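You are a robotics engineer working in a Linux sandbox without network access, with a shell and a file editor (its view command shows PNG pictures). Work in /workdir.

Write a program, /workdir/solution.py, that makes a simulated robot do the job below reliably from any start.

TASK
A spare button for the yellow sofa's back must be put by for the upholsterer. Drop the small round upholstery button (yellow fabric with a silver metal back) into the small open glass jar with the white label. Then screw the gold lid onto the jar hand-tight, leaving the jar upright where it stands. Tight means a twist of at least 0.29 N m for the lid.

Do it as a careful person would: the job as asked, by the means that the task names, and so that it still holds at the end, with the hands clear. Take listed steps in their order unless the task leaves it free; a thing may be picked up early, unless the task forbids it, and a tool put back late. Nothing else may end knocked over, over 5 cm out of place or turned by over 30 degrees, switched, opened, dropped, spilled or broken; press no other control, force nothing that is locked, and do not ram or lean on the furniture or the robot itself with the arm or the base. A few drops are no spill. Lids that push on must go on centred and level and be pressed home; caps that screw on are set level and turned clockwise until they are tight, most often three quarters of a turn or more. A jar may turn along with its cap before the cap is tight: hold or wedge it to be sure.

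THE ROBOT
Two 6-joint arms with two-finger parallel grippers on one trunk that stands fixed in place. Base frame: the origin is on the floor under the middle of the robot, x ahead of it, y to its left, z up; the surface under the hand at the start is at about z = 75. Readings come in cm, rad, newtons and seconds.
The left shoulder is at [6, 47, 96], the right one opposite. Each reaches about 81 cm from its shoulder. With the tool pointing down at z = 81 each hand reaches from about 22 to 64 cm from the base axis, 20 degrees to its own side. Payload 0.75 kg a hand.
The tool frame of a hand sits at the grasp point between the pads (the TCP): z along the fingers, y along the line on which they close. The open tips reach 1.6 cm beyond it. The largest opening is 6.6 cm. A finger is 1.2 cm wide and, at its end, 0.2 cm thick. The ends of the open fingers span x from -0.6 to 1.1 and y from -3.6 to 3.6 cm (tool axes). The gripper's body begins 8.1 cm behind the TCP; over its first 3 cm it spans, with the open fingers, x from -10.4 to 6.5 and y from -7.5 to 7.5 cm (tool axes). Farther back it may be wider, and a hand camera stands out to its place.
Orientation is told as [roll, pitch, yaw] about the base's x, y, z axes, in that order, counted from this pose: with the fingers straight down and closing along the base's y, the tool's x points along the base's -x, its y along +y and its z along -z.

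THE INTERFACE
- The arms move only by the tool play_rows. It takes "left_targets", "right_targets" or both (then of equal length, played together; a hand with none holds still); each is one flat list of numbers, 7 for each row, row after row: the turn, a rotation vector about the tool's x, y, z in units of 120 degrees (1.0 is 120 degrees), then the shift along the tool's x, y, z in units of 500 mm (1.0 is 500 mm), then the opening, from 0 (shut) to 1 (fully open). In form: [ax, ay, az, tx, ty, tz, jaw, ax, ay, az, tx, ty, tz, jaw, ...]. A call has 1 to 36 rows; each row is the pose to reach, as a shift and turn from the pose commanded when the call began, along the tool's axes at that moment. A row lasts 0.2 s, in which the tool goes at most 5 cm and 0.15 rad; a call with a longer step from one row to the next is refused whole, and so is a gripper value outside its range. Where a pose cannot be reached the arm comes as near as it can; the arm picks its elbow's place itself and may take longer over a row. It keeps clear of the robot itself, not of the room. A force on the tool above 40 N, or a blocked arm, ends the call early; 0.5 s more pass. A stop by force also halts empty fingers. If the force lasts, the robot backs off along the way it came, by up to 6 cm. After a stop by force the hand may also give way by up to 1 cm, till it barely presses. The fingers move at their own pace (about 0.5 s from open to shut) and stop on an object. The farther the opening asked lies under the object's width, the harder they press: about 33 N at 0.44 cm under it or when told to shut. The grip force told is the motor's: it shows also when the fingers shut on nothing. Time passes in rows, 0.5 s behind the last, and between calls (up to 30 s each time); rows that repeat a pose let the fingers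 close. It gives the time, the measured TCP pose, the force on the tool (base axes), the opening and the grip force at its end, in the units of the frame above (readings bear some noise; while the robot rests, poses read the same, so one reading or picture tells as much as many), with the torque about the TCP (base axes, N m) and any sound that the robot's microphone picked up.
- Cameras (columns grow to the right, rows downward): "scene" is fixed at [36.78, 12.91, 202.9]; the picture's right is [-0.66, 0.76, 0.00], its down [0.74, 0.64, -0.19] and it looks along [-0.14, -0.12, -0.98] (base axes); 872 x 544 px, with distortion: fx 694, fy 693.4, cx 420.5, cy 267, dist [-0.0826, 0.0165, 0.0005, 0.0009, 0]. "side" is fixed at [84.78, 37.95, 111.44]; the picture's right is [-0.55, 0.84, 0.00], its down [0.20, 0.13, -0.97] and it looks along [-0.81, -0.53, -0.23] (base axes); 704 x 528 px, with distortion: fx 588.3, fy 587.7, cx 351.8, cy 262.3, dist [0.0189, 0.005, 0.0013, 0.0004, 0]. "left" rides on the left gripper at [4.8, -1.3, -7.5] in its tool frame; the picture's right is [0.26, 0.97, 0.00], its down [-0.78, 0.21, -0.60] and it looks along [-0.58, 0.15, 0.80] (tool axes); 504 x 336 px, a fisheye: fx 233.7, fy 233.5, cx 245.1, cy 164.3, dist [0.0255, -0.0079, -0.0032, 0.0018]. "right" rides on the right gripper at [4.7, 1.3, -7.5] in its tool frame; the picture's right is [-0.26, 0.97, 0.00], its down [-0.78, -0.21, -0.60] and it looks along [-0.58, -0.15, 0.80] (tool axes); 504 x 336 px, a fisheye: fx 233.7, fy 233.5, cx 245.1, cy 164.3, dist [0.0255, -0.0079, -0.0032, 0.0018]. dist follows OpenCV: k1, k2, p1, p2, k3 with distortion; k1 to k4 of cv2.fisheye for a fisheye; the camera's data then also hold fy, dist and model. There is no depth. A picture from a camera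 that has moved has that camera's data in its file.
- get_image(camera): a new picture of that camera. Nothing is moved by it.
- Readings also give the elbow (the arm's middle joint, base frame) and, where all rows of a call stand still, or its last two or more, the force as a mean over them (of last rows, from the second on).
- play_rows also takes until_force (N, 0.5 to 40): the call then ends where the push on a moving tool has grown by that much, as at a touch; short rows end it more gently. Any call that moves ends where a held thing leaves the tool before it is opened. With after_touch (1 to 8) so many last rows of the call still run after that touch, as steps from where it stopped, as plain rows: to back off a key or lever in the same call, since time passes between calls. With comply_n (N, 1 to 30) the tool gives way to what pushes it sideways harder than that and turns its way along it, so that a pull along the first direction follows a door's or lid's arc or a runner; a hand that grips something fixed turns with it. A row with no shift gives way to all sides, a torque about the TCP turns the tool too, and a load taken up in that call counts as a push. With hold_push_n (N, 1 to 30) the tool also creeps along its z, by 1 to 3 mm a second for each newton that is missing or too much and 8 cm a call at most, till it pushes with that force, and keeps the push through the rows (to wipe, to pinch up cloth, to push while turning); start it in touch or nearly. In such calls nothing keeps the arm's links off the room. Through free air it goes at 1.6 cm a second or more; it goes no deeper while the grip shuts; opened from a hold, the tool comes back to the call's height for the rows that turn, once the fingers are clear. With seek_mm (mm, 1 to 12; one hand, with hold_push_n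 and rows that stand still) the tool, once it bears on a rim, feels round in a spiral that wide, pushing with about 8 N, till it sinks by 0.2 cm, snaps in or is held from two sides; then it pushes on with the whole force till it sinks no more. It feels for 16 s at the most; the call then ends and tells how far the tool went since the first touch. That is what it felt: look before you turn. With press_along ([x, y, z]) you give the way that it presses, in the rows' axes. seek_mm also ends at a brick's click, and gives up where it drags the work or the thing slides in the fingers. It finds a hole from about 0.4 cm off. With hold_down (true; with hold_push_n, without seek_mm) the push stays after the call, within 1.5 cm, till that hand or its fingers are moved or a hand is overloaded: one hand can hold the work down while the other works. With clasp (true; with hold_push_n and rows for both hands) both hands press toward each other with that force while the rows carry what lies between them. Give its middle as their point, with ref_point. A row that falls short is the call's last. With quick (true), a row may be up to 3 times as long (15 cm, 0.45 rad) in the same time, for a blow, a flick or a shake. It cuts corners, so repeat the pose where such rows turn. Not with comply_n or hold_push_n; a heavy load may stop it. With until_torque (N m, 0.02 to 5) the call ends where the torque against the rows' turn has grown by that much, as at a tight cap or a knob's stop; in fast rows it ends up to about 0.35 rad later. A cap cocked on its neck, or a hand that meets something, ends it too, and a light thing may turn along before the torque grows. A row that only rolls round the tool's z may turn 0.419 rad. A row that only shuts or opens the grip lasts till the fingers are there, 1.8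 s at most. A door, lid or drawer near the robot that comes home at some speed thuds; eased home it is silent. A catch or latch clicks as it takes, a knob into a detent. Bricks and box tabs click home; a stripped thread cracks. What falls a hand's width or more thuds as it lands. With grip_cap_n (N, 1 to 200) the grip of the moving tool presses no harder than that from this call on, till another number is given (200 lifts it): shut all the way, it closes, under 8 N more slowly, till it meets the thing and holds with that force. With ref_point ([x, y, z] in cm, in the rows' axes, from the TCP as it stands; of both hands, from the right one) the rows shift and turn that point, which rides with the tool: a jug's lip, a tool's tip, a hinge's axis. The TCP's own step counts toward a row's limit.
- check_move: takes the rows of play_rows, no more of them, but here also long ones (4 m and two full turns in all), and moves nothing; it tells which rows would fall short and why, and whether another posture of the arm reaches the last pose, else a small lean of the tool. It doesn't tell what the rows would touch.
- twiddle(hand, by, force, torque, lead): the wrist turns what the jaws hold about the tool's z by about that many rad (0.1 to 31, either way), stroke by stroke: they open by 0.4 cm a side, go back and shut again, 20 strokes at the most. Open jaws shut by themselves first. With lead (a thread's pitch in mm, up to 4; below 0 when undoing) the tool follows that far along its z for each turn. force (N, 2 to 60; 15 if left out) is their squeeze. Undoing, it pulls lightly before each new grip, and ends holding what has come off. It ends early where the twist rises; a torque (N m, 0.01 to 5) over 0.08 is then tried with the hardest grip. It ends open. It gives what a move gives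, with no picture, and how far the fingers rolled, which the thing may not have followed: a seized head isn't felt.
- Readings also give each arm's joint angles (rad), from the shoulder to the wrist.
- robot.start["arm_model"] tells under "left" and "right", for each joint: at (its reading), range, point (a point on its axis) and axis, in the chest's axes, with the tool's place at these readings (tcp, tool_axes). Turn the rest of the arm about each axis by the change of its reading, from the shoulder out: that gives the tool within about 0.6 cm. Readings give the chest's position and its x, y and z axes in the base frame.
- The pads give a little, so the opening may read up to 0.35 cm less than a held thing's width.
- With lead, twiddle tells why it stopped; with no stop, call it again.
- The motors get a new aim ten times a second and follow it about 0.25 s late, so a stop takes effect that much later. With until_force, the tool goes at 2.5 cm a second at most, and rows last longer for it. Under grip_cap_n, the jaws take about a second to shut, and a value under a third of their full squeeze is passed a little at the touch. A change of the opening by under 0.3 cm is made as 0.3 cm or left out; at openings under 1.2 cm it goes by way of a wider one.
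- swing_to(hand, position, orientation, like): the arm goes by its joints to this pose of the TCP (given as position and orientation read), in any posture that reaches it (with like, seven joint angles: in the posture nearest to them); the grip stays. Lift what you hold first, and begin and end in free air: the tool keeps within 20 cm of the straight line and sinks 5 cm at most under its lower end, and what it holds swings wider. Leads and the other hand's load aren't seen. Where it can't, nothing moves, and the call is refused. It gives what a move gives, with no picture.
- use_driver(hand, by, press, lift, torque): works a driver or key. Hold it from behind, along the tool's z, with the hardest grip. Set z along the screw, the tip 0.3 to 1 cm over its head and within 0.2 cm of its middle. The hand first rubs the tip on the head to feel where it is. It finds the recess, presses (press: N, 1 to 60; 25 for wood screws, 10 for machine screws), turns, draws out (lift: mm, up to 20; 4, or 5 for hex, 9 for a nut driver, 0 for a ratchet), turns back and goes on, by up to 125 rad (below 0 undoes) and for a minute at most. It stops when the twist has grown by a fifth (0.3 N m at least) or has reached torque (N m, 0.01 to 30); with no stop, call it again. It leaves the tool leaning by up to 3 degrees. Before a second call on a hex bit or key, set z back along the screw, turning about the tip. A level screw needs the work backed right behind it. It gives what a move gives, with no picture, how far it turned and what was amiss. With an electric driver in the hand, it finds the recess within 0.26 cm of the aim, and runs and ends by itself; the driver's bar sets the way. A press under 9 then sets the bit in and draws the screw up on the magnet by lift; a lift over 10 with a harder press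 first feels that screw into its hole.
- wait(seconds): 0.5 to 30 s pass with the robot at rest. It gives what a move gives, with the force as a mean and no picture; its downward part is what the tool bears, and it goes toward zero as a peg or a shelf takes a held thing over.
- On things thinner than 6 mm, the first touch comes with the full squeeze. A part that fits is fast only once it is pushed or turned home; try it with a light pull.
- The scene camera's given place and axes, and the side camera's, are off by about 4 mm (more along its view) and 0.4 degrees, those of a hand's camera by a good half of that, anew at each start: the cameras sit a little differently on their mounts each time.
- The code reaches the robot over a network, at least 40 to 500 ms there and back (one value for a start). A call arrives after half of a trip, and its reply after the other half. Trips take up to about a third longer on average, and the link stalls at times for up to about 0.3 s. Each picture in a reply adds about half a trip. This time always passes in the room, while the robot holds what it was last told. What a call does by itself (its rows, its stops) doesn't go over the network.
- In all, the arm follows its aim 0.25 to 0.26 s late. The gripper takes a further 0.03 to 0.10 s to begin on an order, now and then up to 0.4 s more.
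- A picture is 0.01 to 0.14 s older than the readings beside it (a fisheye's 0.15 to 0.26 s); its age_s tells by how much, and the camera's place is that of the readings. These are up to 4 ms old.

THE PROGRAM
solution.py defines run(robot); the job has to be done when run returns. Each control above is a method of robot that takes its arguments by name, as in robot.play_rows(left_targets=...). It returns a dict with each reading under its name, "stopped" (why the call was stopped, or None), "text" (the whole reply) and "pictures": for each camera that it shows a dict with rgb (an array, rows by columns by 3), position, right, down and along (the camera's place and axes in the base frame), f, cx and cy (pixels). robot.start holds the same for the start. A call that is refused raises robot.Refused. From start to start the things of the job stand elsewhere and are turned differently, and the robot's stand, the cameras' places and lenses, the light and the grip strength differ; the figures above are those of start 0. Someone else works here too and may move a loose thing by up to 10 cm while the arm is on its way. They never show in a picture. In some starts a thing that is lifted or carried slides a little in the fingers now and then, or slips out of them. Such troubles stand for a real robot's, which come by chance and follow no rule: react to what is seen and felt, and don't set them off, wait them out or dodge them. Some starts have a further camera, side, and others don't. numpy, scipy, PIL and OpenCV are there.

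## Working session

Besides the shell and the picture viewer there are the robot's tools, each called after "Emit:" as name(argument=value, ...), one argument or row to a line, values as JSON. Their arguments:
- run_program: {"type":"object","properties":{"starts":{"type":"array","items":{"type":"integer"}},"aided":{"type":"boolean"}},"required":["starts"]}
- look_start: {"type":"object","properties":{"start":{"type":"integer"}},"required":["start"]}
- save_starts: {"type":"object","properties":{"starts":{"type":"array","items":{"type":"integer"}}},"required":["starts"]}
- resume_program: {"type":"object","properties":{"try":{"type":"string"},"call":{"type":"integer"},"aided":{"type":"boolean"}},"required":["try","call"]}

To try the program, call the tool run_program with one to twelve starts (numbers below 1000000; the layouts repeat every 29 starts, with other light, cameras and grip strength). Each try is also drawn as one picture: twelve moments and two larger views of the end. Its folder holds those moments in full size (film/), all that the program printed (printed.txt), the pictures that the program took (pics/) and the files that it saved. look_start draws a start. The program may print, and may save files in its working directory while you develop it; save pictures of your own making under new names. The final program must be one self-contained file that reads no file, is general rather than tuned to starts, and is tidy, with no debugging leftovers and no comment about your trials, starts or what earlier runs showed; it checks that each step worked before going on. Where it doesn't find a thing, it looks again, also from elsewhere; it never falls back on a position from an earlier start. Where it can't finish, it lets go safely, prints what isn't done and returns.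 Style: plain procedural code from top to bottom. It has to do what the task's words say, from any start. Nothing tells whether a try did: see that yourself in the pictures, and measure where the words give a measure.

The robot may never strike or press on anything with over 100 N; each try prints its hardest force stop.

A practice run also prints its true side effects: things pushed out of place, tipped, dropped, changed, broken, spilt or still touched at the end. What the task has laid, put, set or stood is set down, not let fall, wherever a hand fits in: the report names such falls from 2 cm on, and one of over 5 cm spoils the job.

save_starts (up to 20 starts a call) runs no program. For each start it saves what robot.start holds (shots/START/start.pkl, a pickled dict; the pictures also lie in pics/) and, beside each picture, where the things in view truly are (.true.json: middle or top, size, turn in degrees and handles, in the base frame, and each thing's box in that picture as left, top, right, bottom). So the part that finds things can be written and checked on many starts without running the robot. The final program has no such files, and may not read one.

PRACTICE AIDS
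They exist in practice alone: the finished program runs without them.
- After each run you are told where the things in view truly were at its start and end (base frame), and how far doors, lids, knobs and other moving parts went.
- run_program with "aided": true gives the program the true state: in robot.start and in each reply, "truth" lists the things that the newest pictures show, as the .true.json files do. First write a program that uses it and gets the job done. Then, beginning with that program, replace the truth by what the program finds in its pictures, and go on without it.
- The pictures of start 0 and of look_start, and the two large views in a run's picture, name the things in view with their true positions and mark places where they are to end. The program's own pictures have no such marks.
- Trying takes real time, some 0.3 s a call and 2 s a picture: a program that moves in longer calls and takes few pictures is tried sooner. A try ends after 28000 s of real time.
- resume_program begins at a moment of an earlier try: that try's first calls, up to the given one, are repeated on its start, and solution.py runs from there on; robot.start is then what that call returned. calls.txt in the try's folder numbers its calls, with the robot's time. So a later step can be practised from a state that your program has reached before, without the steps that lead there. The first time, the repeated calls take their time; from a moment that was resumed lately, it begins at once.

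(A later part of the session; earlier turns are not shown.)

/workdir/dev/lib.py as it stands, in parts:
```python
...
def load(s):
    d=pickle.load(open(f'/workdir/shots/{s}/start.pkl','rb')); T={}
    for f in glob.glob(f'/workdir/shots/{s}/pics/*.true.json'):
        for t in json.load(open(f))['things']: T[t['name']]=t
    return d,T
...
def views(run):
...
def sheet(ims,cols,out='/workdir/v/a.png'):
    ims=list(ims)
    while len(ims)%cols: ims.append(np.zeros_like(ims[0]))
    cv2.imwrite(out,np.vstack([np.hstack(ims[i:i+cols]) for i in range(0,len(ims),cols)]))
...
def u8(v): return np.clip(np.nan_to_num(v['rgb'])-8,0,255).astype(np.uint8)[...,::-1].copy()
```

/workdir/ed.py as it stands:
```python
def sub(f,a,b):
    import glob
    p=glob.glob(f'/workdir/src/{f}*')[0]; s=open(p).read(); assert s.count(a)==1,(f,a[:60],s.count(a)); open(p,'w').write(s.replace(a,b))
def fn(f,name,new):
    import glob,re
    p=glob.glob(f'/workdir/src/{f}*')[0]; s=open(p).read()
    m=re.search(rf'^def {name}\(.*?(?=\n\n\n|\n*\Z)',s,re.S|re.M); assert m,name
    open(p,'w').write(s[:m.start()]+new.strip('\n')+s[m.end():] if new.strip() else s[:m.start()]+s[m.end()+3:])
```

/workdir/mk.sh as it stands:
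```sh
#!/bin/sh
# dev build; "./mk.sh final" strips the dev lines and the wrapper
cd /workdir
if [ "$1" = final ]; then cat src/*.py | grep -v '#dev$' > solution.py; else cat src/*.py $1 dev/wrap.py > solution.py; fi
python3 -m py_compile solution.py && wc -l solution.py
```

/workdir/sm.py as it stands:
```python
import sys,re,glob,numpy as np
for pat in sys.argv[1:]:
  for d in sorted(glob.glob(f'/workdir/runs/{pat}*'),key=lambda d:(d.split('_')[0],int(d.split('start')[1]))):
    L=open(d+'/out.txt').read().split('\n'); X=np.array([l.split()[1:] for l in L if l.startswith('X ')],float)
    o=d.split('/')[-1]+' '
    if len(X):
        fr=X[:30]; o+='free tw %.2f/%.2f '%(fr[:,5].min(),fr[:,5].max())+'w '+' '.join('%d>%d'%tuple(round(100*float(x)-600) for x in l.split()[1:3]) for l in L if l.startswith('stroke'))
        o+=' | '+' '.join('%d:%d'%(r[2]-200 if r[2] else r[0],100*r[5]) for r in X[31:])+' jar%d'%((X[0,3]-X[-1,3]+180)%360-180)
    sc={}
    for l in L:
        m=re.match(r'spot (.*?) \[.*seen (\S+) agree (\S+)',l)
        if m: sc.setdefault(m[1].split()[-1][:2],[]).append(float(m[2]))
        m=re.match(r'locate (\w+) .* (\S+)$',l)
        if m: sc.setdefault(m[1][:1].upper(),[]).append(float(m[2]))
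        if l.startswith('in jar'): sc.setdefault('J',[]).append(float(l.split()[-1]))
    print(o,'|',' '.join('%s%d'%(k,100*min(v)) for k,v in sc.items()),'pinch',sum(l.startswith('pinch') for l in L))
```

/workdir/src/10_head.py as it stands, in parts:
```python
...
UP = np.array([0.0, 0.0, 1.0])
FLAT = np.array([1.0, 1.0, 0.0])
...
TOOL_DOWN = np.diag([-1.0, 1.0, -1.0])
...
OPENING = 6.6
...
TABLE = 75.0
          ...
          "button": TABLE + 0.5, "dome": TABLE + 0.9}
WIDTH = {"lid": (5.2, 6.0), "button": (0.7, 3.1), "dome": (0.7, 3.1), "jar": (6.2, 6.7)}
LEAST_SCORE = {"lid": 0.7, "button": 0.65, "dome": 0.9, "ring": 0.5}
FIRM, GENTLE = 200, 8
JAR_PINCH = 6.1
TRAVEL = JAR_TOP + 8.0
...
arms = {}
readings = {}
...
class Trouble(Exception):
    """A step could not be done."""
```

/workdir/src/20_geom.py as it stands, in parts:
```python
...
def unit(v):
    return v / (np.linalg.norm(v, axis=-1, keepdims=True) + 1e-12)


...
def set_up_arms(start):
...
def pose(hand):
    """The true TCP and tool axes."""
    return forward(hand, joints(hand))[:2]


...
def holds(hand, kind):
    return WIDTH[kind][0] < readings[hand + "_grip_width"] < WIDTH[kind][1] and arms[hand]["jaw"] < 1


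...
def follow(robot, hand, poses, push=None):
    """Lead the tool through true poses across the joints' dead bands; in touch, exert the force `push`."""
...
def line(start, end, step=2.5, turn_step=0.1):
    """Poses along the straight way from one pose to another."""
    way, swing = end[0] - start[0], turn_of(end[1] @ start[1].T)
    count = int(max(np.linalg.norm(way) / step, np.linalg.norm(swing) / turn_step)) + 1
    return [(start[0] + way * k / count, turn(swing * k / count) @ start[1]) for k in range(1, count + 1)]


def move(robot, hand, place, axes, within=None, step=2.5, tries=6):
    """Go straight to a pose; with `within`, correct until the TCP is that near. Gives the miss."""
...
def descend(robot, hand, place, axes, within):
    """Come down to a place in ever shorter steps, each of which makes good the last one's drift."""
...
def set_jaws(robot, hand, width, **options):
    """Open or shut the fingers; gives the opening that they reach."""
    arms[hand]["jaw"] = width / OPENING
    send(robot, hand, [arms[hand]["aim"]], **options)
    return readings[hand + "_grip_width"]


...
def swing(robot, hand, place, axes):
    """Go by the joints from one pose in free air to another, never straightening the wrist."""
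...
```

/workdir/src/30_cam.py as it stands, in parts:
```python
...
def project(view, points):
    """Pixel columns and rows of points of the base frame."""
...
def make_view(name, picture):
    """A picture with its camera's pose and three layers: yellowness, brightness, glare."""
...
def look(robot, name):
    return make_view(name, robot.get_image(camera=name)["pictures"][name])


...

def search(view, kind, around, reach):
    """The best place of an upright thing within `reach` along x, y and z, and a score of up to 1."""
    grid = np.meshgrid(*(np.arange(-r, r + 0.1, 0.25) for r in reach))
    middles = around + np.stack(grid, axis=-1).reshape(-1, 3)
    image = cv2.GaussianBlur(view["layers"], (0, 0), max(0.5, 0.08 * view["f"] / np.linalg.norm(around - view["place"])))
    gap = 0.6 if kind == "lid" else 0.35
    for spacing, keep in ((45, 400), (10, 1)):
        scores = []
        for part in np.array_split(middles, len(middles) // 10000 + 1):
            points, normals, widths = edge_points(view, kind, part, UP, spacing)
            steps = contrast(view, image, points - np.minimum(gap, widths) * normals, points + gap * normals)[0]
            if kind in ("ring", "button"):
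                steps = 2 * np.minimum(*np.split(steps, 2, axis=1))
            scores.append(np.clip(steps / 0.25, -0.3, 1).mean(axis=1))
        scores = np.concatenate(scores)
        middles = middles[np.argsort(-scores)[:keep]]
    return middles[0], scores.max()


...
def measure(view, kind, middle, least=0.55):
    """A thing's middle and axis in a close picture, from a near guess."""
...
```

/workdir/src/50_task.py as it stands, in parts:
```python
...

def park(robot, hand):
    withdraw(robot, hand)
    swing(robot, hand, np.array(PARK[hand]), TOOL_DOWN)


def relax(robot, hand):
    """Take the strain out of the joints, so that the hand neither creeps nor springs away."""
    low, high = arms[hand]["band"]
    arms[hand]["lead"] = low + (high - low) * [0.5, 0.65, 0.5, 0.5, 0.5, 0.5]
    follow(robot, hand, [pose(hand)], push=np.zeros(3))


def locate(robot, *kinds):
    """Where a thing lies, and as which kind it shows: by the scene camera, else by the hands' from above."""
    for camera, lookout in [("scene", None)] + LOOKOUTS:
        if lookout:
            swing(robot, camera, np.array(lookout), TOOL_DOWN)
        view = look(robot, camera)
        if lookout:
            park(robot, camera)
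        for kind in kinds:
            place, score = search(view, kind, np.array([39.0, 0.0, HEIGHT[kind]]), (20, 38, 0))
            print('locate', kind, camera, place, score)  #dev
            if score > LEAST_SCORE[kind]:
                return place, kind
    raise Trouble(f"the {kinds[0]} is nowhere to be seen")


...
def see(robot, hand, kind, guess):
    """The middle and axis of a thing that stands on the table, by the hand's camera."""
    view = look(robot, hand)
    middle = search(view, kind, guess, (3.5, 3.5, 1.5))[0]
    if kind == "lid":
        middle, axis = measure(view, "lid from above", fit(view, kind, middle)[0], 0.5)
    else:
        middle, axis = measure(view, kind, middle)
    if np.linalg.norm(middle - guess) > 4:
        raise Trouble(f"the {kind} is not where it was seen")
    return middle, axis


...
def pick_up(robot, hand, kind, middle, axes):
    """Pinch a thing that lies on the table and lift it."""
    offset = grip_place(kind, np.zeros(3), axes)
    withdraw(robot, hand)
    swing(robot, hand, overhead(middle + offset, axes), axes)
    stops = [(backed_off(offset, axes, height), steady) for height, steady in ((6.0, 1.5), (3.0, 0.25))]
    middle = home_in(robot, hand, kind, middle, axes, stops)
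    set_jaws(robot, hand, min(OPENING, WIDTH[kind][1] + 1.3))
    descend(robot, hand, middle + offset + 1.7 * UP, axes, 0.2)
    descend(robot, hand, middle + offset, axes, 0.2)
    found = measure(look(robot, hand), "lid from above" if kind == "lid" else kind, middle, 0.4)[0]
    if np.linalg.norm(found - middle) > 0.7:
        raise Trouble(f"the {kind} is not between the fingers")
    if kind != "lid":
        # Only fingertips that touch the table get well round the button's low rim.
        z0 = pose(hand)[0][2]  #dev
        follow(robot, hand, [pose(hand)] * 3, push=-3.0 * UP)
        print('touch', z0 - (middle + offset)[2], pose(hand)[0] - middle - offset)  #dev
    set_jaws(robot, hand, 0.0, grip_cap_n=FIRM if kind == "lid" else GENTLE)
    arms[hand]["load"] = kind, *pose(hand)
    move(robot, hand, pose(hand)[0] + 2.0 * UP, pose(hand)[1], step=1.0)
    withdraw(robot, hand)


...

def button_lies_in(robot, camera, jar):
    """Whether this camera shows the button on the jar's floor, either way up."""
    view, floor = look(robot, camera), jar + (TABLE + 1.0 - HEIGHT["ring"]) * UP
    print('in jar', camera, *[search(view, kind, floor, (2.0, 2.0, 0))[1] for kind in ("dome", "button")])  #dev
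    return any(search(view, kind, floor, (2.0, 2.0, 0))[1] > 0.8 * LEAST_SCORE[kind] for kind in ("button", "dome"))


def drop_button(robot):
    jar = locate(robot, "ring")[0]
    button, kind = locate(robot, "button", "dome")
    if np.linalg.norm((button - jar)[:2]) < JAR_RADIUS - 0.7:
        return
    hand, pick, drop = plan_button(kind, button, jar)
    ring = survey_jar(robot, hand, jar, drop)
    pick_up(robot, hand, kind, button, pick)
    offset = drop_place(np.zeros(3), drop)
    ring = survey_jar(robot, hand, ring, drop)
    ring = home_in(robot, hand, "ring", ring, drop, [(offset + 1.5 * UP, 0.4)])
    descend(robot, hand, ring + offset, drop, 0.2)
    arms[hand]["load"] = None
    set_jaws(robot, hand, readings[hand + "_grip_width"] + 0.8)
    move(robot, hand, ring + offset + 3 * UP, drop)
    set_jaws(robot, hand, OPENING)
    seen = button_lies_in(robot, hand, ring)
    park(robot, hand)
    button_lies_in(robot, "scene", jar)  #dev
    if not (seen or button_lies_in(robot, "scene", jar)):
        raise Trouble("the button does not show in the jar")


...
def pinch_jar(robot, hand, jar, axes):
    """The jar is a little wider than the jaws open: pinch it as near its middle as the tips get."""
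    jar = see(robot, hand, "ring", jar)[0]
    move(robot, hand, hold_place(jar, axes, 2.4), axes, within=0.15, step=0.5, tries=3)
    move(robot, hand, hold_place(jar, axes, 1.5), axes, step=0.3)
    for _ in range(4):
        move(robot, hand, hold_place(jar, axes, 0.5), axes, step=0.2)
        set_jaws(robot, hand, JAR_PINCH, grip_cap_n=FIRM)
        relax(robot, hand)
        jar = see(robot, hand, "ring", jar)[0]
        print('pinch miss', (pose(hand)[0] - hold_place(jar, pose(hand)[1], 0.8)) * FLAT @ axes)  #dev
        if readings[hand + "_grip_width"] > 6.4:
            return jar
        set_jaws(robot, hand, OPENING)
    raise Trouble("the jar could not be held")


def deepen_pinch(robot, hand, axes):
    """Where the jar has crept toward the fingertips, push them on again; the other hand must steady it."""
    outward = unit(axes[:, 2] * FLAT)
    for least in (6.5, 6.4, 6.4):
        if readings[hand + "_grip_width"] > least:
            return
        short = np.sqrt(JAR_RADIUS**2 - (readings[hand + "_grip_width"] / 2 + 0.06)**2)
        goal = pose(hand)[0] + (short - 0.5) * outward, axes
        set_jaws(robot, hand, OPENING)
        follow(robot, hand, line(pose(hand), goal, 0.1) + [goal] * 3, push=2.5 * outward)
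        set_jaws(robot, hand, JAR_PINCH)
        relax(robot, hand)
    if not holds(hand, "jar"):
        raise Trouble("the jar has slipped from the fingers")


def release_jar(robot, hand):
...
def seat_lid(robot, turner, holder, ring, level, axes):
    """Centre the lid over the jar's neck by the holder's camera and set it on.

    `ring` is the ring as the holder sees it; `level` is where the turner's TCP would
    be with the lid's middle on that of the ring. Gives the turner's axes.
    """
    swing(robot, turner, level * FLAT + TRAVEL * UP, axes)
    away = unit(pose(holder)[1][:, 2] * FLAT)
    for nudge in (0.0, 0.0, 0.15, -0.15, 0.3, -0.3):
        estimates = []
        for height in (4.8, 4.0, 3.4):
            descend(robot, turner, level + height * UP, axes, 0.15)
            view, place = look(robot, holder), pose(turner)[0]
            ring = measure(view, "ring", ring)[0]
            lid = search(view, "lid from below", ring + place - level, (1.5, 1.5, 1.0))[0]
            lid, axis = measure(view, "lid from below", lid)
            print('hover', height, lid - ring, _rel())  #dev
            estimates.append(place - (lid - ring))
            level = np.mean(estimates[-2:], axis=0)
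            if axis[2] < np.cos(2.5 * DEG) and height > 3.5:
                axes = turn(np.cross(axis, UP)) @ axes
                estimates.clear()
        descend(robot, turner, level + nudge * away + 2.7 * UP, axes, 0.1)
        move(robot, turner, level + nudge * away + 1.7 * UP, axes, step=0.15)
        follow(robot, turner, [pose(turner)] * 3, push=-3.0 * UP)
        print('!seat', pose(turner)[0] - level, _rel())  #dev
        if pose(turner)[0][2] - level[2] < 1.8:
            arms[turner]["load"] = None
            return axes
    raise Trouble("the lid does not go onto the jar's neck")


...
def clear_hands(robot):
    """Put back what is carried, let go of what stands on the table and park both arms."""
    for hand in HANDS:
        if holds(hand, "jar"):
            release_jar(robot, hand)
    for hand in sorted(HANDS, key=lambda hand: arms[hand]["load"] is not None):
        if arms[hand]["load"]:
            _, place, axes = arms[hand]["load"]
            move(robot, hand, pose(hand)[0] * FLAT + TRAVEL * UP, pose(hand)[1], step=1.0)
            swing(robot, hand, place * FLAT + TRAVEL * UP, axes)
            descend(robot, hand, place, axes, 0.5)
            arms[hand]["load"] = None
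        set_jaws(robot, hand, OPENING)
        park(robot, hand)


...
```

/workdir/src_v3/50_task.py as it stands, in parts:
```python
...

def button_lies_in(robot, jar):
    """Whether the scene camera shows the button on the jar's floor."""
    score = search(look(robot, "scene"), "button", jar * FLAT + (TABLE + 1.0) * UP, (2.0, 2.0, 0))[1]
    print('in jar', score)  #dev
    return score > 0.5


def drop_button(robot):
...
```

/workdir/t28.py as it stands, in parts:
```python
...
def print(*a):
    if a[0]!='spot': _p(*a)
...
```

```bash
cd /workdir && python3 - <<'E'
from ed import *
sub('10','JAR_PINCH = 6.1','JAR_PINCH, DEEP_PINCH = 6.05, 6.42  # the opening asked on the jar, and the least one of a good hold')
sub('10','"jar": (6.2, 6.7)','"jar": (6.18, 6.7)')
fn('50','button_lies_in','''
def button_lies_in(robot, jar):
    """Whether the scene camera shows the button on the jar's floor, either way up."""
    view, floor = look(robot, "scene"), jar * FLAT + (TABLE + 1.0) * UP
    print('in jar', *[search(view, kind, floor, (2.0, 2.0, 0))[1] for kind in ("dome", "button")])  #dev
    return any(search(view, kind, floor, (2.0, 2.0, 0))[1] > 0.8 * LEAST_SCORE[kind] for kind in ("button", "dome"))
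''')
sub('50','''    seen = button_lies_in(robot, hand, ring)
    park(robot, hand)
    button_lies_in(robot, "scene", jar)  #dev
    if not (seen or button_lies_in(robot, "scene", jar)):
''','''    park(robot, hand)
    if not button_lies_in(robot, jar):
''')
sub('50','''        if readings[hand + "_grip_width"] > 6.4:
            return jar''','''        if holds(hand, "jar"):
            return jar''')
sub('50','"""The jar is a little wider than the jaws open:','"""The jar is about as wide as the jaws open:')
fn('50','deepen_pinch','''
def deepen_pinch(robot, hand, axes):
    """Where the jar has crept toward the fingertips, push them on again; the other hand must steady it."""
    outward = unit(axes[:, 2] * FLAT)
    for _ in range(3):
        width = readings[hand + "_grip_width"]
        if width > DEEP_PINCH:
            return
        goal = pose(hand)[0] + 1.7 * (OPENING - width) * outward, axes
        set_jaws(robot, hand, OPENING)
        follow(robot, hand, line(pose(hand), goal, 0.1) + [goal] * 3, push=1.5 * outward)
        set_jaws(robot, hand, JAR_PINCH)
        relax(robot, hand)
    if not holds(hand, "jar"):
        raise Trouble("the jar has slipped from the fingers")
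''')
sub('50','''    away = unit(pose(holder)[1][:, 2] * FLAT)
''','''    away, drift = unit(pose(holder)[1][:, 2] * FLAT), np.zeros(3)
''')
sub('50','''        descend(robot, turner, level + nudge * away + 2.7 * UP, axes, 0.1)
        move(robot, turner, level + nudge * away + 1.7 * UP, axes, step=0.15)
''','''        goal = level + nudge * away
        descend(robot, turner, goal + 2.7 * UP, axes, 0.1)
        move(robot, turner, goal - drift + 1.7 * UP, axes, step=0.15)
''')
sub('50','''            return axes
    raise Trouble("the lid does not go''','''            return axes
        drift += 0.7 * (pose(turner)[0] - goal) * FLAT
    raise Trouble("the lid does not go''')
E
./mk.sh
```

```text
1001 solution.py
```

Emit:
run_program(
  starts=[3,10,11,12,13,14,15,16],
  aided=true,
)

```text
start 3: the program ran to its end; ended at 371 s after 263 calls; force stops 0; side effects: none; picture: runs/024_start3/film.png
truly, at the start (base frame, cm): upholstery button middle [51.0, 7.5, 75.8], turned -62.0 degrees; button jar middle [36.6, 9.8, 79.6], turned 1.0 degrees; lid middle [40.0, -12.0, 75.7], turned -90.0 degrees; spare sofa leg middle [65.0, -6.0, 87.9], turned -86.0 degrees; fabric swatch middle [64.6, 12.9, 75.1], its own corners [[58.4, 19.7, 75.2], [57.8, 6.8, 75.1], [70.7, 6.1, 75.1], [71.3, 19.0, 75.1]], 100% lying open; fabric swatch middle [64.6, 28.9, 75.1], its own corners [[57.9, 35.3, 75.1], [58.3, 22.4, 75.1], [71.2, 22.6, 75.1], [70.8, 35.5, 75.1]], 100% lying open; spare corner block middle [65.0, -6.0, 76.9], turned -86.0 degrees; sewing drawer middle [52.0, 24.7, 63.7], slid to 0.0 (shut 0.0, open 32.0)
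truly, at the end (base frame, cm): upholstery button middle [35.9, 9.5, 76.2], turned 32.0 degrees; button jar middle [36.1, 9.4, 79.6], turned -17.0 degrees; lid middle [36.1, 9.4, 83.9], turned 73.0 degrees; fabric swatch middle [64.6, 44.9, 75.1], its own corners [[58.6, 52.0, 75.1], [57.6, 39.0, 75.1], [70.5, 37.9, 75.1], [71.5, 50.8, 75.2]], 100% lying open
truly, parts that move: sewing drawer slides from 0 (shut) to 320 (open) mm: 0 at the start, 0 to 0 on the way, 0 at the end; dial turns from 0 (shut) to 355 (open) degrees: 0 at the start, 0 to 0 on the way, 0 at the end; linen drawer slides from 0 (shut) to 320 (open) mm: 0 at the start, 0 to 0 on the way, 0 at the end
!Trouble: the button does not show where it should
!seat [0.09 0.12 2.23] [0.1 0.2 2.2]
!seat [-0.02 -0.09  1.48] [0.  0.  1.4]
!tight 270.0 [ 0.29  0.47  0.49 -0.14  0.08  0.45]

start 10: the program ran to its end; ended at 368 s after 277 calls; force stops 0; side effects: none; picture: runs/024_start10/film.png
truly, at the start (base frame, cm): upholstery button middle [37.7, 15.8, 75.8], turned -67.0 degrees; button jar middle [27.4, -0.7, 79.6], turned -18.0 degrees; lid middle [35.0, -12.0, 75.7], turned -90.0 degrees; spare sofa leg middle [60.0, -6.0, 87.9], turned -86.0 degrees; spare corner block middle [60.0, -6.0, 76.9], turned -86.0 degrees
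truly, at the end (base frame, cm): upholstery button middle [26.8, -1.5, 76.2], turned -74.0 degrees; button jar middle [26.8, -1.5, 79.6], turned -28.0 degrees; fabric swatch middle [59.6, 44.9, 75.1], its own corners [[53.6, 52.0, 75.1], [52.6, 39.1, 75.1], [65.5, 37.9, 75.1], [66.5, 50.8, 75.2]], 100% lying open; armrest cover middle [63.0, -33.4, 76.5], its own corners [[50.6, -17.7, 76.5], [50.7, -47.1, 76.5], [73.4, -48.1, 76.9], [73.4, -18.9, 76.6]], 100% lying open; fabric swatch middle [59.6, 28.9, 75.1], its own corners [[52.9, 35.3, 75.1], [53.3, 22.4, 75.1], [66.2, 22.6, 75.1], [65.8, 35.5, 75.1]], 100% lying open; pressing board middle [62.8, -33.0, 75.7], turned -90.0 degrees; fabric swatch middle [59.6, 60.9, 75.1], its own corners [[52.8, 67.2, 75.1], [53.4, 54.3, 75.1], [66.3, 54.7, 75.1], [65.7, 67.6, 75.1]], 100% lying open; lid middle [26.8, -1.5, 83.9], turned -51.0 degrees
truly, parts that move: sewing drawer slides from 0 (shut) to 320 (open) mm: 0 at the start, 0 to 0 on the way, 0 at the end
!Trouble: the button does not show where it should
!Trouble: the button does not show in the jar
!seat [-0.19  0.    1.44] [0.  0.  1.4]
!tight 267.0 [0.12 0.26 0.31 0.44 0.44 0.48]

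start 11: the program ran to its end; ended at 315 s after 231 calls; force stops 0; side effects: none; picture: runs/024_start11/film.png
truly, at the start (base frame, cm): upholstery button middle [26.3, 4.0, 75.8], turned -128.0 degrees; button jar middle [45.9, -13.3, 79.6], turned 157.0 degrees; lid middle [35.0, -17.0, 75.7], turned -90.0 degrees; spare sofa leg middle [60.0, -11.0, 87.9], turned -86.0 degrees; armrest cover middle [63.0, -38.4, 76.5], its own corners [[50.6, -22.7, 76.5], [50.7, -52.1, 76.5], [73.4, -53.1, 76.9], [73.4, -23.9, 76.6]], 100% lying open; fabric swatch middle [59.6, 7.9, 75.1], its own corners [[53.4, 14.8, 75.2], [52.8, 1.8, 75.1], [65.7, 1.1, 75.1], [66.3, 14.1, 75.1]], 100% lying open; pressing board middle [62.8, -38.0, 75.7], turned -90.0 degrees
truly, at the end (base frame, cm): upholstery button middle [45.2, -14.9, 76.2], turned 134.0 degrees; button jar middle [45.6, -14.6, 79.6], turned 158.0 degrees; lid middle [45.6, -14.6, 83.9], turned 122.0 degrees; fabric swatch middle [59.6, 39.9, 75.1], its own corners [[53.6, 47.0, 75.1], [52.6, 34.1, 75.1], [65.5, 32.9, 75.1], [66.5, 45.8, 75.2]], 100% lying open; armrest cover middle [63.0, -38.4, 76.5], its own corners [[50.6, -22.7, 76.5], [50.7, -52.1, 76.5], [73.4, -53.1, 76.9], [73.4, -23.9, 76.6]], 100% lying open; fabric swatch middle [59.6, 55.9, 75.1], its own corners [[52.8, 62.2, 75.1], [53.4, 49.3, 75.1], [66.3, 49.7, 75.1], [65.7, 62.6, 75.1]], 100% lying open; pressing board middle [62.8, -38.0, 75.7], turned -90.0 degrees; fabric swatch middle [59.6, 23.9, 75.1], its own corners [[52.9, 30.3, 75.1], [53.3, 17.4, 75.1], [66.2, 17.6, 75.1], [65.8, 30.5, 75.1]], 100% lying open
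truly, parts that move: sewing drawer slides from 0 (shut) to 320 (open) mm: 0 at the start, 0 to 0 on the way, 0 at the end; linen drawer slides from 0 (shut) to 320 (open) mm: 0 at the start, 0 to 0 on the way, 0 at the end
!Trouble: the button does not show where it should
!seat [-0.03 -0.04  1.53] [ 0.1 -0.1  1.4]
!tight 270.0 [ 0.05 -0.04  0.13  0.37  0.48  0.54]

start 12: the program ran to its end; ended at 335 s after 240 calls; force stops 0; side effects: none; picture: runs/024_start12/film.png
truly, at the start (base frame, cm): upholstery button middle [30.1, 7.6, 75.8], turned -164.0 degrees; button jar middle [33.3, -2.3, 79.6], turned -22.0 degrees; lid middle [40.0, -17.0, 75.7], turned -90.0 degrees; spare sofa leg middle [65.0, -11.0, 87.9], turned -86.0 degrees
truly, at the end (base frame, cm): upholstery button middle [32.7, -3.0, 76.2], turned -161.0 degrees; button jar middle [32.7, -3.3, 79.6], turned -48.0 degrees; lid middle [32.7, -3.3, 83.9], turned 50.0 degrees; fabric swatch middle [64.6, 39.9, 75.1], its own corners [[58.6, 47.0, 75.1], [57.6, 34.1, 75.1], [70.5, 32.9, 75.1], [71.5, 45.8, 75.2]], 100% lying open
truly, parts that move: sewing drawer slides from 0 (shut) to 320 (open) mm: 0 at the start, 0 to 0 on the way, 0 at the end
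!seat [-0.05 -0.07  1.53] [-0.1  0.   1.4]
!tight 271.0 [0.14 0.2  0.32 0.41 0.38 0.53]

start 13: the program ran to its end; ended at 347 s after 204 calls; force stops 0; side effects: none; picture: runs/024_start13/film.png
truly, at the start (base frame, cm): upholstery button middle [47.2, 19.6, 75.8], turned 139.0 degrees; button jar middle [44.4, -8.2, 79.6], turned 11.0 degrees; lid middle [35.0, -12.0, 75.7], turned -90.0 degrees; spare sofa leg middle [60.0, -6.0, 87.9], turned -86.0 degrees; fabric swatch middle [59.6, 12.9, 75.1], its own corners [[53.4, 19.8, 75.2], [52.8, 6.8, 75.1], [65.7, 6.1, 75.1], [66.3, 19.1, 75.1]], 100% lying open; spare corner block middle [60.0, -6.0, 76.9], turned -86.0 degrees; fabric swatch middle [59.6, 28.9, 75.1], its own corners [[52.9, 35.3, 75.1], [53.3, 22.4, 75.1], [66.2, 22.6, 75.1], [65.8, 35.5, 75.1]], 100% lying open
truly, at the end (base frame, cm): upholstery button middle [38.5, -6.2, 75.6], turned 134.0 degrees; button jar middle [44.4, -8.2, 79.6], turned 11.0 degrees; lid middle [35.0, -12.0, 75.7], turned -90.0 degrees; spare sofa leg middle [60.0, -6.0, 87.9], turned -86.0 degrees; spare corner block middle [60.0, -6.0, 76.9], turned -86.0 degrees; fabric swatch middle [59.6, 12.9, 75.1], its own corners [[53.4, 19.8, 75.2], [52.8, 6.8, 75.1], [65.7, 6.1, 75.1], [66.3, 19.1, 75.1]], 100% lying open; fabric swatch middle [59.6, 44.9, 75.1], its own corners [[53.6, 52.0, 75.1], [52.6, 39.1, 75.1], [65.5, 37.9, 75.1], [66.5, 50.8, 75.2]], 100% lying open; pressing board middle [62.8, -33.0, 75.7], turned -90.0 degrees; armrest cover middle [63.0, -33.4, 76.5], its own corners [[50.6, -17.7, 76.5], [50.7, -47.1, 76.5], [73.4, -48.1, 76.9], [73.4, -18.9, 76.6]], 100% lying open; fabric swatch middle [59.6, 28.9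, 75.1], its own corners [[52.9, 35.3, 75.1], [53.3, 22.4, 75.1], [66.2, 22.6, 75.1], [65.8, 35.5, 75.1]], 100% lying open; fabric swatch middle [59.6, 60.9, 75.1], its own corners [[52.8, 67.2, 75.1], [53.4, 54.3, 75.1], [66.3, 54.7, 75.1], [65.7, 67.6, 75.1]], 100% lying open
truly, parts that move: dial turns from 0 (shut) to 355 (open) degrees: 0 at the start, 0 to 0 on the way, 0 at the end
!Trouble: the button is not where it was seen
!Trouble: the button is not in the fingers
!Trouble: the button is not in the fingers
!Trouble: the dome is not in the fingers
!Trouble: the dome is not in the fingers
!Trouble: the dome is not in the fingers
!Trouble: the dome is not in the fingers
!Trouble: the dome is not in the fingers
Not done: the button is not in the jar
Not done: the lid is not screwed on tight

start 14: the program ran to its end; ended at 380 s after 263 calls; force stops 0; side effects: none; picture: runs/024_start14/film.png
truly, at the start (base frame, cm): upholstery button middle [34.9, 18.0, 75.8], turned 96.0 degrees; button jar middle [40.7, 4.7, 79.6], turned -109.0 degrees; lid middle [35.0, -12.0, 75.7], turned -90.0 degrees; spare sofa leg middle [60.0, -6.0, 87.9], turned -86.0 degrees; spare corner block middle [60.0, -6.0, 76.9], turned -86.0 degrees; fabric swatch middle [59.6, 12.9, 75.1], its own corners [[53.4, 19.7, 75.2], [52.8, 6.8, 75.1], [65.7, 6.1, 75.1], [66.3, 19.0, 75.1]], 100% lying open
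truly, at the end (base frame, cm): upholstery button middle [40.5, 4.4, 76.2], turned 142.0 degrees; button jar middle [40.5, 4.2, 79.6], turned -107.0 degrees; fabric swatch middle [59.6, 44.9, 75.1], its own corners [[53.6, 52.0, 75.1], [52.6, 39.0, 75.1], [65.5, 37.9, 75.1], [66.5, 50.8, 75.2]], 100% lying open; fabric swatch middle [59.6, 28.9, 75.1], its own corners [[52.9, 35.3, 75.1], [53.3, 22.4, 75.1], [66.2, 22.6, 75.1], [65.8, 35.5, 75.1]], 100% lying open; lid middle [40.5, 4.2, 83.9], turned 73.0 degrees; armrest cover middle [63.0, -33.4, 76.5], its own corners [[50.6, -17.7, 76.5], [50.7, -47.1, 76.5], [73.4, -48.1, 76.9], [73.4, -18.9, 76.6]], 100% lying open; pressing board middle [62.8, -33.0, 75.7], turned -90.0 degrees
truly, parts that move: dial turns from 0 (shut) to 355 (open) degrees: 0 at the start, 0 to 0 on the way, 0 at the end
!Trouble: the button is not in the fingers
!Trouble: the button is not in the fingers
!seat [0.09 0.18 2.39] [0.1 0.2 2.2]
!seat [-0.07 -0.14  1.53] [-0.1  0.   1.4]
!tight 270.0 [ 0.02 -0.01  0.11  0.33  0.42  0.46]

start 15: the program ran to its end; ended at 380 s after 219 calls; force stops 0; side effects: none; picture: runs/024_start15/film.png
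truly, at the start (base frame, cm): upholstery button middle [37.4, 5.6, 75.8], turned 82.0 degrees; button jar middle [46.0, 1.9, 79.6], turned 76.0 degrees; lid middle [40.0, -12.0, 75.7], turned -90.0 degrees; spare sofa leg middle [65.0, -6.0, 87.9], turned -86.0 degrees; spare corner block middle [65.0, -6.0, 76.9], turned -86.0 degrees
truly, at the end (base frame, cm): upholstery button middle [45.7, 1.9, 76.2], turned 47.0 degrees; button jar middle [45.9, 1.5, 79.6], turned 69.0 degrees; fabric swatch middle [64.6, 44.9, 75.1], its own corners [[58.6, 52.0, 75.1], [57.6, 39.1, 75.1], [70.5, 37.9, 75.1], [71.5, 50.8, 75.2]], 100% lying open
truly, parts that move: sewing drawer slides from 0 (shut) to 320 (open) mm: 0 at the start, 0 to 0 on the way, 0 at the end; dial turns from 0 (shut) to 355 (open) degrees: 0 at the start, 0 to 0 on the way, 0 at the end; linen drawer slides from 0 (shut) to 320 (open) mm: 0 at the start, 0 to 0 on the way, 0 at the end
!seat [-0.05 -0.01  1.49] [0.  0.  1.4]
!tight 270.0 [-0.01  0.14  0.27  0.42  0.51  0.55]

start 16: the program ran to its end; ended at 308 s after 239 calls; force stops 0; side effects: none; picture: runs/024_start16/film.png
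truly, at the start (base frame, cm): upholstery button middle [37.7, 26.0, 75.8], turned -97.0 degrees; button jar middle [41.3, 8.6, 79.6], turned 37.0 degrees; lid middle [30.0, -7.0, 75.7], turned -90.0 degrees; spare sofa leg middle [55.0, -1.0, 87.9], turned -86.0 degrees; fabric swatch middle [54.6, 17.9, 75.1], its own corners [[48.4, 24.7, 75.2], [47.8, 11.8, 75.1], [60.7, 11.1, 75.1], [61.3, 24.1, 75.1]], 100% lying open; fabric swatch middle [54.6, 33.9, 75.1], its own corners [[47.9, 40.3, 75.1], [48.3, 27.4, 75.1], [61.2, 27.6, 75.1], [60.8, 40.5, 75.1]], 100% lying open; spare corner block middle [55.0, -1.0, 76.9], turned -86.0 degrees; fabric swatch middle [54.6, 49.9, 75.1], its own corners [[48.6, 57.0, 75.1], [47.6, 44.0, 75.1], [60.5, 42.9, 75.1], [61.5, 55.8, 75.2]], 100% lying open; scrubbing brush middle [69.0, 35.3, 79.2], turned -94.0 degrees
truly, at the end (base frame, cm): upholstery button middle [40.3, 8.3, 76.2], turned -128.0 degrees; button jar middle [40.5, 8.2, 79.6], turned 18.0 degrees; fabric swatch middle [54.6, 49.9, 75.1], its own corners [[48.6, 57.0, 75.1], [47.6, 44.0, 75.1], [60.5, 42.9, 75.1], [61.5, 55.8, 75.2]], 100% lying open; fabric swatch middle [54.6, 33.9, 75.1], its own corners [[47.9, 40.3, 75.1], [48.3, 27.4, 75.1], [61.2, 27.6, 75.1], [60.8, 40.5, 75.1]], 100% lying open; iron heat dial middle [57.0, -63.5, 83.5], turned to 0.0 degrees (shut 0.0, open 270.0); lid middle [40.5, 8.2, 83.9], turned -29.0 degrees; armrest cover middle [58.0, -28.4, 76.5], its own corners [[45.6, -12.7, 76.5], [45.7, -42.1, 76.5], [68.4, -43.1, 76.9], [68.4, -13.9, 76.6]], 100% lying open; pressing board middle [57.8, -28.0, 75.7], turned -90.0 degrees; iron middle [57.0, -62.0, 83.2], turned -90.0 degrees; silicone iron rest middle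 [57.0, -62.0, 75.3], turned -90.0 degrees; fabric swatch middle [54.6, 17.9, 75.1], its own corners [[48.4, 24.7, 75.2], [47.8, 11.8, 75.1], [60.7, 11.1, 75.1], [61.3, 24.1, 75.1]], 100% lying open
truly, parts that move: iron heat dial turns from 0 (shut) to 270 (open) degrees: 0 at the start, 0 to 0 on the way, 0 at the end; dial turns from 0 (shut) to 355 (open) degrees: 0 at the start, 0 to 0 on the way, 0 at the end; sticky lint roll turns from 0 (shut) to 360 (open) degrees: -0 at the start, -0 to -0 on the way, -0 at the end
!seat [-0.02 -0.05  1.49] [0.1 0.  1.4]
!tight 270.0 [0.17 0.29 0.3  0.35 0.46 0.53]
```

```bash
cd /workdir && python3 sm.py 024 | sed 's/ w .*jar/ jar/'; for r in 13 14; do python3 show.py 024_start$r 0 130 | grep -B1 -A6 "^touch" | grep -v -E "^#[0-9]+ [lr][0-9]+ p\S+ \S+ \S+ F\S+ T\S+$" | cut -c1-125; done; grep -E "in jar|locate" runs/024_start10/out.txt
```

```text
024_start3 free tw -0.30/0.07 jar18 | R91 B87 ri64 bu18 J91 L100 ab80 be91 to90 pinch 1
024_start10 free tw -0.15/0.16 jar14 | R64 B54 ri59 bu41 J49 D68 L100 ab97 be98 to90 pinch 1
024_start11 free tw -0.24/0.10 jar2 | R94 B88 ri62 bu25 J81 L100 ab84 be98 to93 pinch 1
024_start12 free tw -0.17/0.10 jar16 | R88 B99 ri57 bu100 J89 L100 ab86 be97 to86 pinch 1
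024_start13  | R80 B38 ri91 bu84 D99 do87 pinch 0
024_start14 free tw -0.23/0.08 jar1 | R79 B94 ri60 bu100 J83 L100 ab90 be99 to96 pinch 1
024_start15 free tw -0.15/0.08 jar3 | R94 B99 ri61 bu94 J84 L100 ab88 be100 to84 pinch 1
024_start16 free tw -0.17/0.06 jar12 | R97 B100 ri59 bu100 J83 L100 ab97 be99 to94 pinch 1
#40 l3 p[48.75 13.21 76.65] F-3,2,9 T0.03 w4.37 g0
touch 0.056673557118415374 [0.02 0.1 -0.21]
#41 l1 p[48.29 13.12 76.61] F-2,2,15 T-0.28 w3.31 g5 u[49.0 13.0 75.8]y133t0
#42 l5 p[47.97 13.26 78.28] F10,-7,-7 T-0.15 w1.48 g0 u[48.7 13.0 75.8]y136t0
#43 l8 p[48.08 15.88 91.61] F-0,-1,-7 T0.1 w0.0 g0
!Trouble: the button is not in the fingers
#44 l1 p[48.01 15.88 91.67] F3,-1,2 T-0.09 w6.55 g0
#45 l16 p[29.52 42.55 103.06] F11,-3,4 T-0.02 w6.55 g0
--
#68 l3 p[48.12 13.23 76.67] F-2,2,10 T-0.14 w4.48 g0
touch -0.1364296618157823 [-0.15 0.15 -0.21]
#69 l1 p[47.77 13.14 76.61] F-6,5,13 T-0.36 w2.77 g5 u[48.3 13.0 75.9]y136t2
#70 l5 p[47.69 13.25 78.43] F10,-5,-9 T0.14 w2.45 g6 u[48.2 13.0 77.7]y136t2
#71 l8 p[47.74 16.0 91.71] F-1,0,-8 T0.14 w2.39 g7 u[48.1 15.6 91.2]y140t8
#72 l10 p[42.01 -4.08 91.64] F-6,7,-2 T0.0 w0.0 g5 u[39.4 -3.2 75.6]y112t146 heard: thud stopped in row 10 (left hand): the h
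!Trouble: the button is not in the fingers
#73 l1 p[42.03 -4.17 91.7] F6,-9,1 T0.01 w6.61 g0
--
#95 r3 p[38.85 -3.0 76.86] F4,9,10 T-0.28 w4.37 g0
touch -0.04538341230416165 [-0.27 -0.04 -0.34]
#96 r1 p[38.78 -3.19 76.84] F-3,-5,13 T0.1 w3.56 g5
#97 r5 p[38.66 -3.37 78.61] F2,3,-7 T0.1 w1.42 g0 u[39.2 -3.7 75.6]y112t146
#98 r9 p[37.16 -2.62 92.25] F-0,-3,-10 T0.16 w0.0 g2
!Trouble: the dome is not in the fingers
#99 l1 p[29.23 42.79 102.87] F3,-1,-0 T-0.01 w6.61 g0
#100 l1 p[29.31 42.67 102.73] F-9,4,-8 T-0.03 w6.61 g0
--
#121 r3 p[38.88 -3.52 76.85] F1,1,10 T0.04 w4.45 g0
touch -0.03405889278829477 [-0.05 -0.05 -0.35]
#122 r1 p[38.82 -3.68 76.84] F-4,-6,11 T0.15 w3.98 g5
#123 r5 p[38.56 -3.88 78.35] F1,2,-8 T0.23 w2.18 g0 u[39.0 -4.3 75.7]y117t144
#124 r9 p[37.05 -3.28 92.26] F-1,-3,-9 T0.18 w0.0 g26 u[38.9 -4.4 75.6]y120t145
!Trouble: the dome is not in the fingers
#125 l1 p[29.47 42.58 102.84] F-2,0,0 T-0.02 w6.61 g0
#126 l1 p[29.7 42.59 102.69] F2,0,6 T0.05 w6.61 g0
#23 l3 p[35.01 18.12 76.82] F4,-2,12 T-0.22 w4.39 g0
touch -0.010326509207985168 [-0.09 0.1 -0.22]
#24 l1 p[34.57 18.09 76.78] F-6,2,13 T0.03 w3.38 g6 u[34.8 18.0 75.8]y96t0
#25 l5 p[34.44 18.03 78.68] F-1,0,-10 T0.11 w1.55 g0 u[34.5 18.0 75.8]y99t0
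#26 l9 p[34.48 19.13 92.12] F1,-1,-9 T0.07 w0.0 g0
!Trouble: the button is not in the fingers
--
#49 l3 p[34.66 18.16 76.82] F6,-2,14 T-0.21 w4.5 g0
touch 0.07649733654302793 [-0.04 0.2 -0.18]
#50 l1 p[34.16 18.15 76.8] F-3,1,13 T-0.04 w3.42 g5
#51 l5 p[34.02 18.21 78.72] F-1,0,-9 T0.06 w1.58 g0 u[34.1 18.0 75.8]y101t0
#52 l9 p[33.96 19.22 92.17] F1,-1,-8 T0.08 w0.0 g21
!Trouble: the button is not in the fingers
--
#74 l3 p[34.18 18.05 76.8] F-5,3,8 T0.2 w4.46 g0
touch 0.03975117757688906 [-0.17 0.05 -0.2]
#75 l1 p[34.08 18.07 76.81] F-3,1,10 T-0.01 w2.74 g5 u[34.0 18.0 75.8]y100t0
#76 l5 p[34.13 18.19 78.78] F-0,0,-10 T0.11 w2.45 g6 u[34.1 18.1 77.8]y100t0
#77 l9 p[34.24 19.37 92.11] F1,-2,-9 T0.06 w2.45 g6 u[34.2 19.1 91.1]y100t0
#78 l8 p[39.64 6.99 91.97] F-11,14,-2 T-0.02 w2.45 g6 u[39.5 6.5 91.0]y140t0
#79 l3 p[39.48 6.66 90.26] F2,-1,6 T-0.01 w2.45 g6 u[39.3 6.2 89.3]y140t1
#80 pic left ring [41.3 5.01 82.87] d [0. -0.01 0.09] tilt [-0.01 -0.26] seen 0.60 agree 0.29
locate ring scene [28.5 -1.5 82.8] 0.73349684
locate button scene [38.75 15.   75.5 ] 0.7163391
locate ring scene [28.5 -1.5 82.8] 0.76359355
locate button scene [33.25  9.25 75.5 ] 0.6773619
in jar 0.39770898 0.4902668
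locate ring scene [28.5 -1.5 82.8] 0.6472311
locate button scene [56.5 28.  75.5] 0.5405185
locate dome scene [ 53.75 -20.    75.9 ] 0.7209142
locate button left [27.   -4.75 75.5 ] 0.6098266
locate dome left [55.   8.5 75.9] 0.6863725
locate button right [27.5  0.5 75.5] 0.6845184
locate ring scene [28.5 -1.5 82.8] 0.6745527
locate lid scene [ 36.25 -13.    75.75] 1.0
```

```bash
cd /workdir && cat > t39.py <<'E'
exec(open('dev/lib.py').read())
V=views('024_start10'); ims=[]
def crop(v,p,w=70):
    c=[float(x) for x in project(v,np.array(p))]; return cv2.resize(cv2.getRectSubPix(u8(v),(w,w),c),(280,280),interpolation=cv2.INTER_CUBIC)
K=[i for i,v in V.items() if v['name']=='scene']; print(K)
for i in [K[1],K[3],K[4]]+[i for i in V if K[6]<i<K[7]]:
    v=V[i]; ims.append(crop(v,v['T']['upholstery button']['centre']))
sheet(ims,5)
E
python3 t39.py
```

```text
[5, 6, 22, 23, 60, 65, 66, 77, 78]
```

View /workdir/v/a.png

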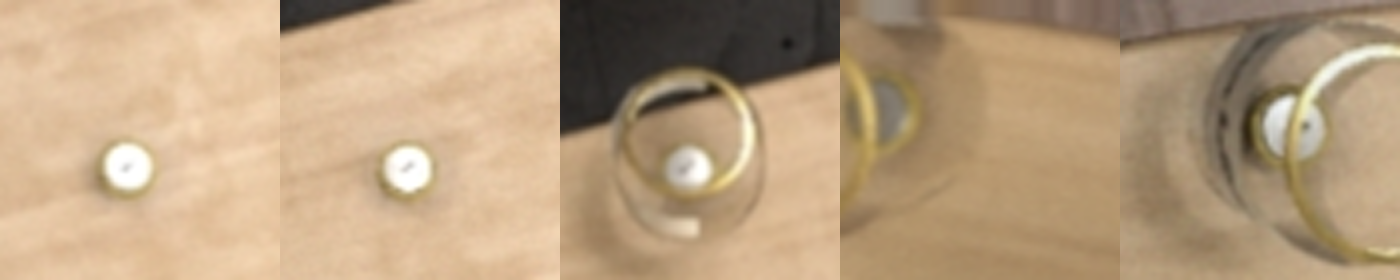

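```bash
cd /workdir && cat > t43.py <<'E'
exec(open('dev/lib.py').read())
import os
from multiprocessing import Pool
src=open('src/30_cam.py').read(); a=src.index('def search'); b=src.index('def fit')
def variant(expr):
    g=dict(globals()); exec(src[a:b].replace('steps = 2 * np.minimum(*np.split(steps, 2, axis=1))','o, i = np.split(steps, 2, axis=1); steps = '+expr),g); return g['search']
VAR=[variant(e) for e in('2*np.minimum(o,i)','np.minimum(4*o,i)','np.minimum(4*o+.1,i)','np.minimum(3*o+.1,1.5*i)','i')]
def items(x):
    if isinstance(x,int):
        d,T=load(x); set_up_arms(d); v=make_view('scene',d['pictures']['scene']); v['T']=T
        J=json.load(open(f'shots/{x}/pics/000_scene.true.json'))['things']
        return []
    V=[v for v in views(x).values() if v['name']=='scene']
    return [V[1],V[-1]]
def job(x):
    R=[]
    for v in items(x):
        u=np.array(v['T']['upholstery button']['centre']); j=np.array(v['T']['button jar']['centre'])
        if v['T']['upholstery button']['tilt']>30 or j[2]<70: continue
        inj=np.linalg.norm((u-j)[:2])<3
        ring=search(v,'ring',j*FLAT+82.8*UP,(2,2,0))[0]
        R.append(('in' if inj else 'empty',[S(v,'button',ring*FLAT+76*UP,(2,2,0))[1] for S in VAR]))
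        if not inj:
            R.append(('true',[S(v,'button',u*FLAT+75.5*UP,(2,2,0))[1] for S in VAR]))
            cv2.circle(v['layers'],[int(t) for t in project(v,u)],18,(np.nan,)*3,-1)
            R.append(('false',[S(v,'button',np.array([39,0,75.5]),(20,38,0))[1] for S in VAR]))
    return R
cv2.setNumThreads(1)
runs={}
for d in sorted(glob.glob('runs/02[0124]*')): runs[d.split('start')[1]]=d[5:]
with Pool(2) as p: R=sum(p.map(job,list(runs.values())),[])
for k in('true','false','in','empty'):
    A=np.sort([r for n,r in R if n==k],0); print(k,len(A)); print((A[:3] if k in('true','in') else A[-3:]))
E
OMP_NUM_THREADS=1 python3 t43.py
```

```text
true 18
[[0.76 0.69 0.72 0.92 0.72]
 [0.85 0.87 0.88 0.99 0.88]
 [0.89 0.88 0.9  1.   0.93]]
false 18
[[0.51 0.41 0.46 0.51 0.55]
 [0.53 0.42 0.46 0.53 0.56]
 [0.54 0.43 0.46 0.54 0.56]]
in 17
[[0.57 0.65 0.74 0.86 0.83]
 [0.75 0.72 0.76 0.86 0.83]
 [0.78 0.74 0.79 0.88 0.85]]
empty 18
[[0.28 0.23 0.28 0.34 0.3 ]
 [0.28 0.25 0.28 0.34 0.32]
 [0.29 0.28 0.31 0.35 0.32]]
```

```bash
cd /workdir && python3 - <<'E'
s=open('t43.py').read()
s=s.replace("('2*np.minimum(o,i)','np.minimum(4*o,i)','np.minimum(4*o+.1,i)','np.minimum(3*o+.1,1.5*i)','i')","('2*np.minimum(o,i)','3*np.minimum(o,i)','o+i','np.minimum(o,i)+.5*(o+i)','np.minimum(3*np.minimum(o,i)+.1,o+i)','np.minimum(3*o+.1,1.5*i)')")
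a=s.index("        ring=search"); b=s.index("    return R\ncv2")
s=s[:a]+'''        R.append(('true',[S(v,'ring',j*FLAT+82.8*UP,(2,2,0))[1] for S in VAR]))
        cv2.circle(v['layers'],[int(t) for t in project(v,j*FLAT+82.8*UP)],30,(np.nan,)*3,-1)
        if inj: R.append(('false',[S(v,'ring',np.array([39,0,82.8]),(20,38,0))[1] for S in VAR]))
'''+s[b:]
s=s.replace("for k in('true','false','in','empty')","for k in('true','false')")
open('t44.py','w').write(s)
E
OMP_NUM_THREADS=1 python3 t44.py
```

```text
true 35
[[0.59 0.65 0.79 0.7  0.74 0.53]
 [0.62 0.77 0.8  0.71 0.77 0.59]
 [0.62 0.78 0.82 0.71 0.78 0.59]]
false 17
[[0.27 0.32 0.62 0.45 0.44 0.38]
 [0.33 0.44 0.7  0.54 0.44 0.39]
 [0.51 0.56 0.76 0.65 0.71 0.49]]
```

```bash
cd /workdir && python3 - <<'E'
from ed import *
sub('30','''            if kind in ("ring", "button"):
                steps = 2 * np.minimum(*np.split(steps, 2, axis=1))
''','''            if kind in ("ring", "button"):
                # A thin band must stand out on both sides; glare from the silver weakens the button's outer one.
                outer, inner = np.split(steps, 2, axis=1)
                steps = 2 * np.minimum(outer, inner) if kind == "ring" else np.minimum(3 * outer + 0.1, 1.5 * inner)
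''')
sub('10','"button": 0.65','"button": 0.72')
sub('10','FIRM, GENTLE = 200, 8','FIRM, GENTLE = 200, 16')
sub('50','''            swing(robot, camera, np.array(lookout), TOOL_DOWN)
''','''            swing(robot, camera, np.array(lookout), TOOL_DOWN)
            move(robot, camera, np.array(lookout), TOOL_DOWN)
''')
sub('50','''        middle, axis = measure(view, kind, middle)
    if np''','''        middle, axis = measure(view, kind, middle, 0.35 if arms[hand]["load"] else 0.55)
    if np''')
sub('50','''        follow(robot, hand, [pose(hand)] * 3, push=-3.0 * UP)
        print('touch''','''        follow(robot, hand, [(middle + offset, axes)] * 3, push=-1.5 * UP)
        print('touch''')
E
cat > dev/e21.py <<'E'
def close_jar(robot): pass
E
./mk.sh dev/e21.py; python3 - <<'E'
import re
s=open('/workdir/dev/wrap.py').read()
E
```

```text
1005 solution.py
```

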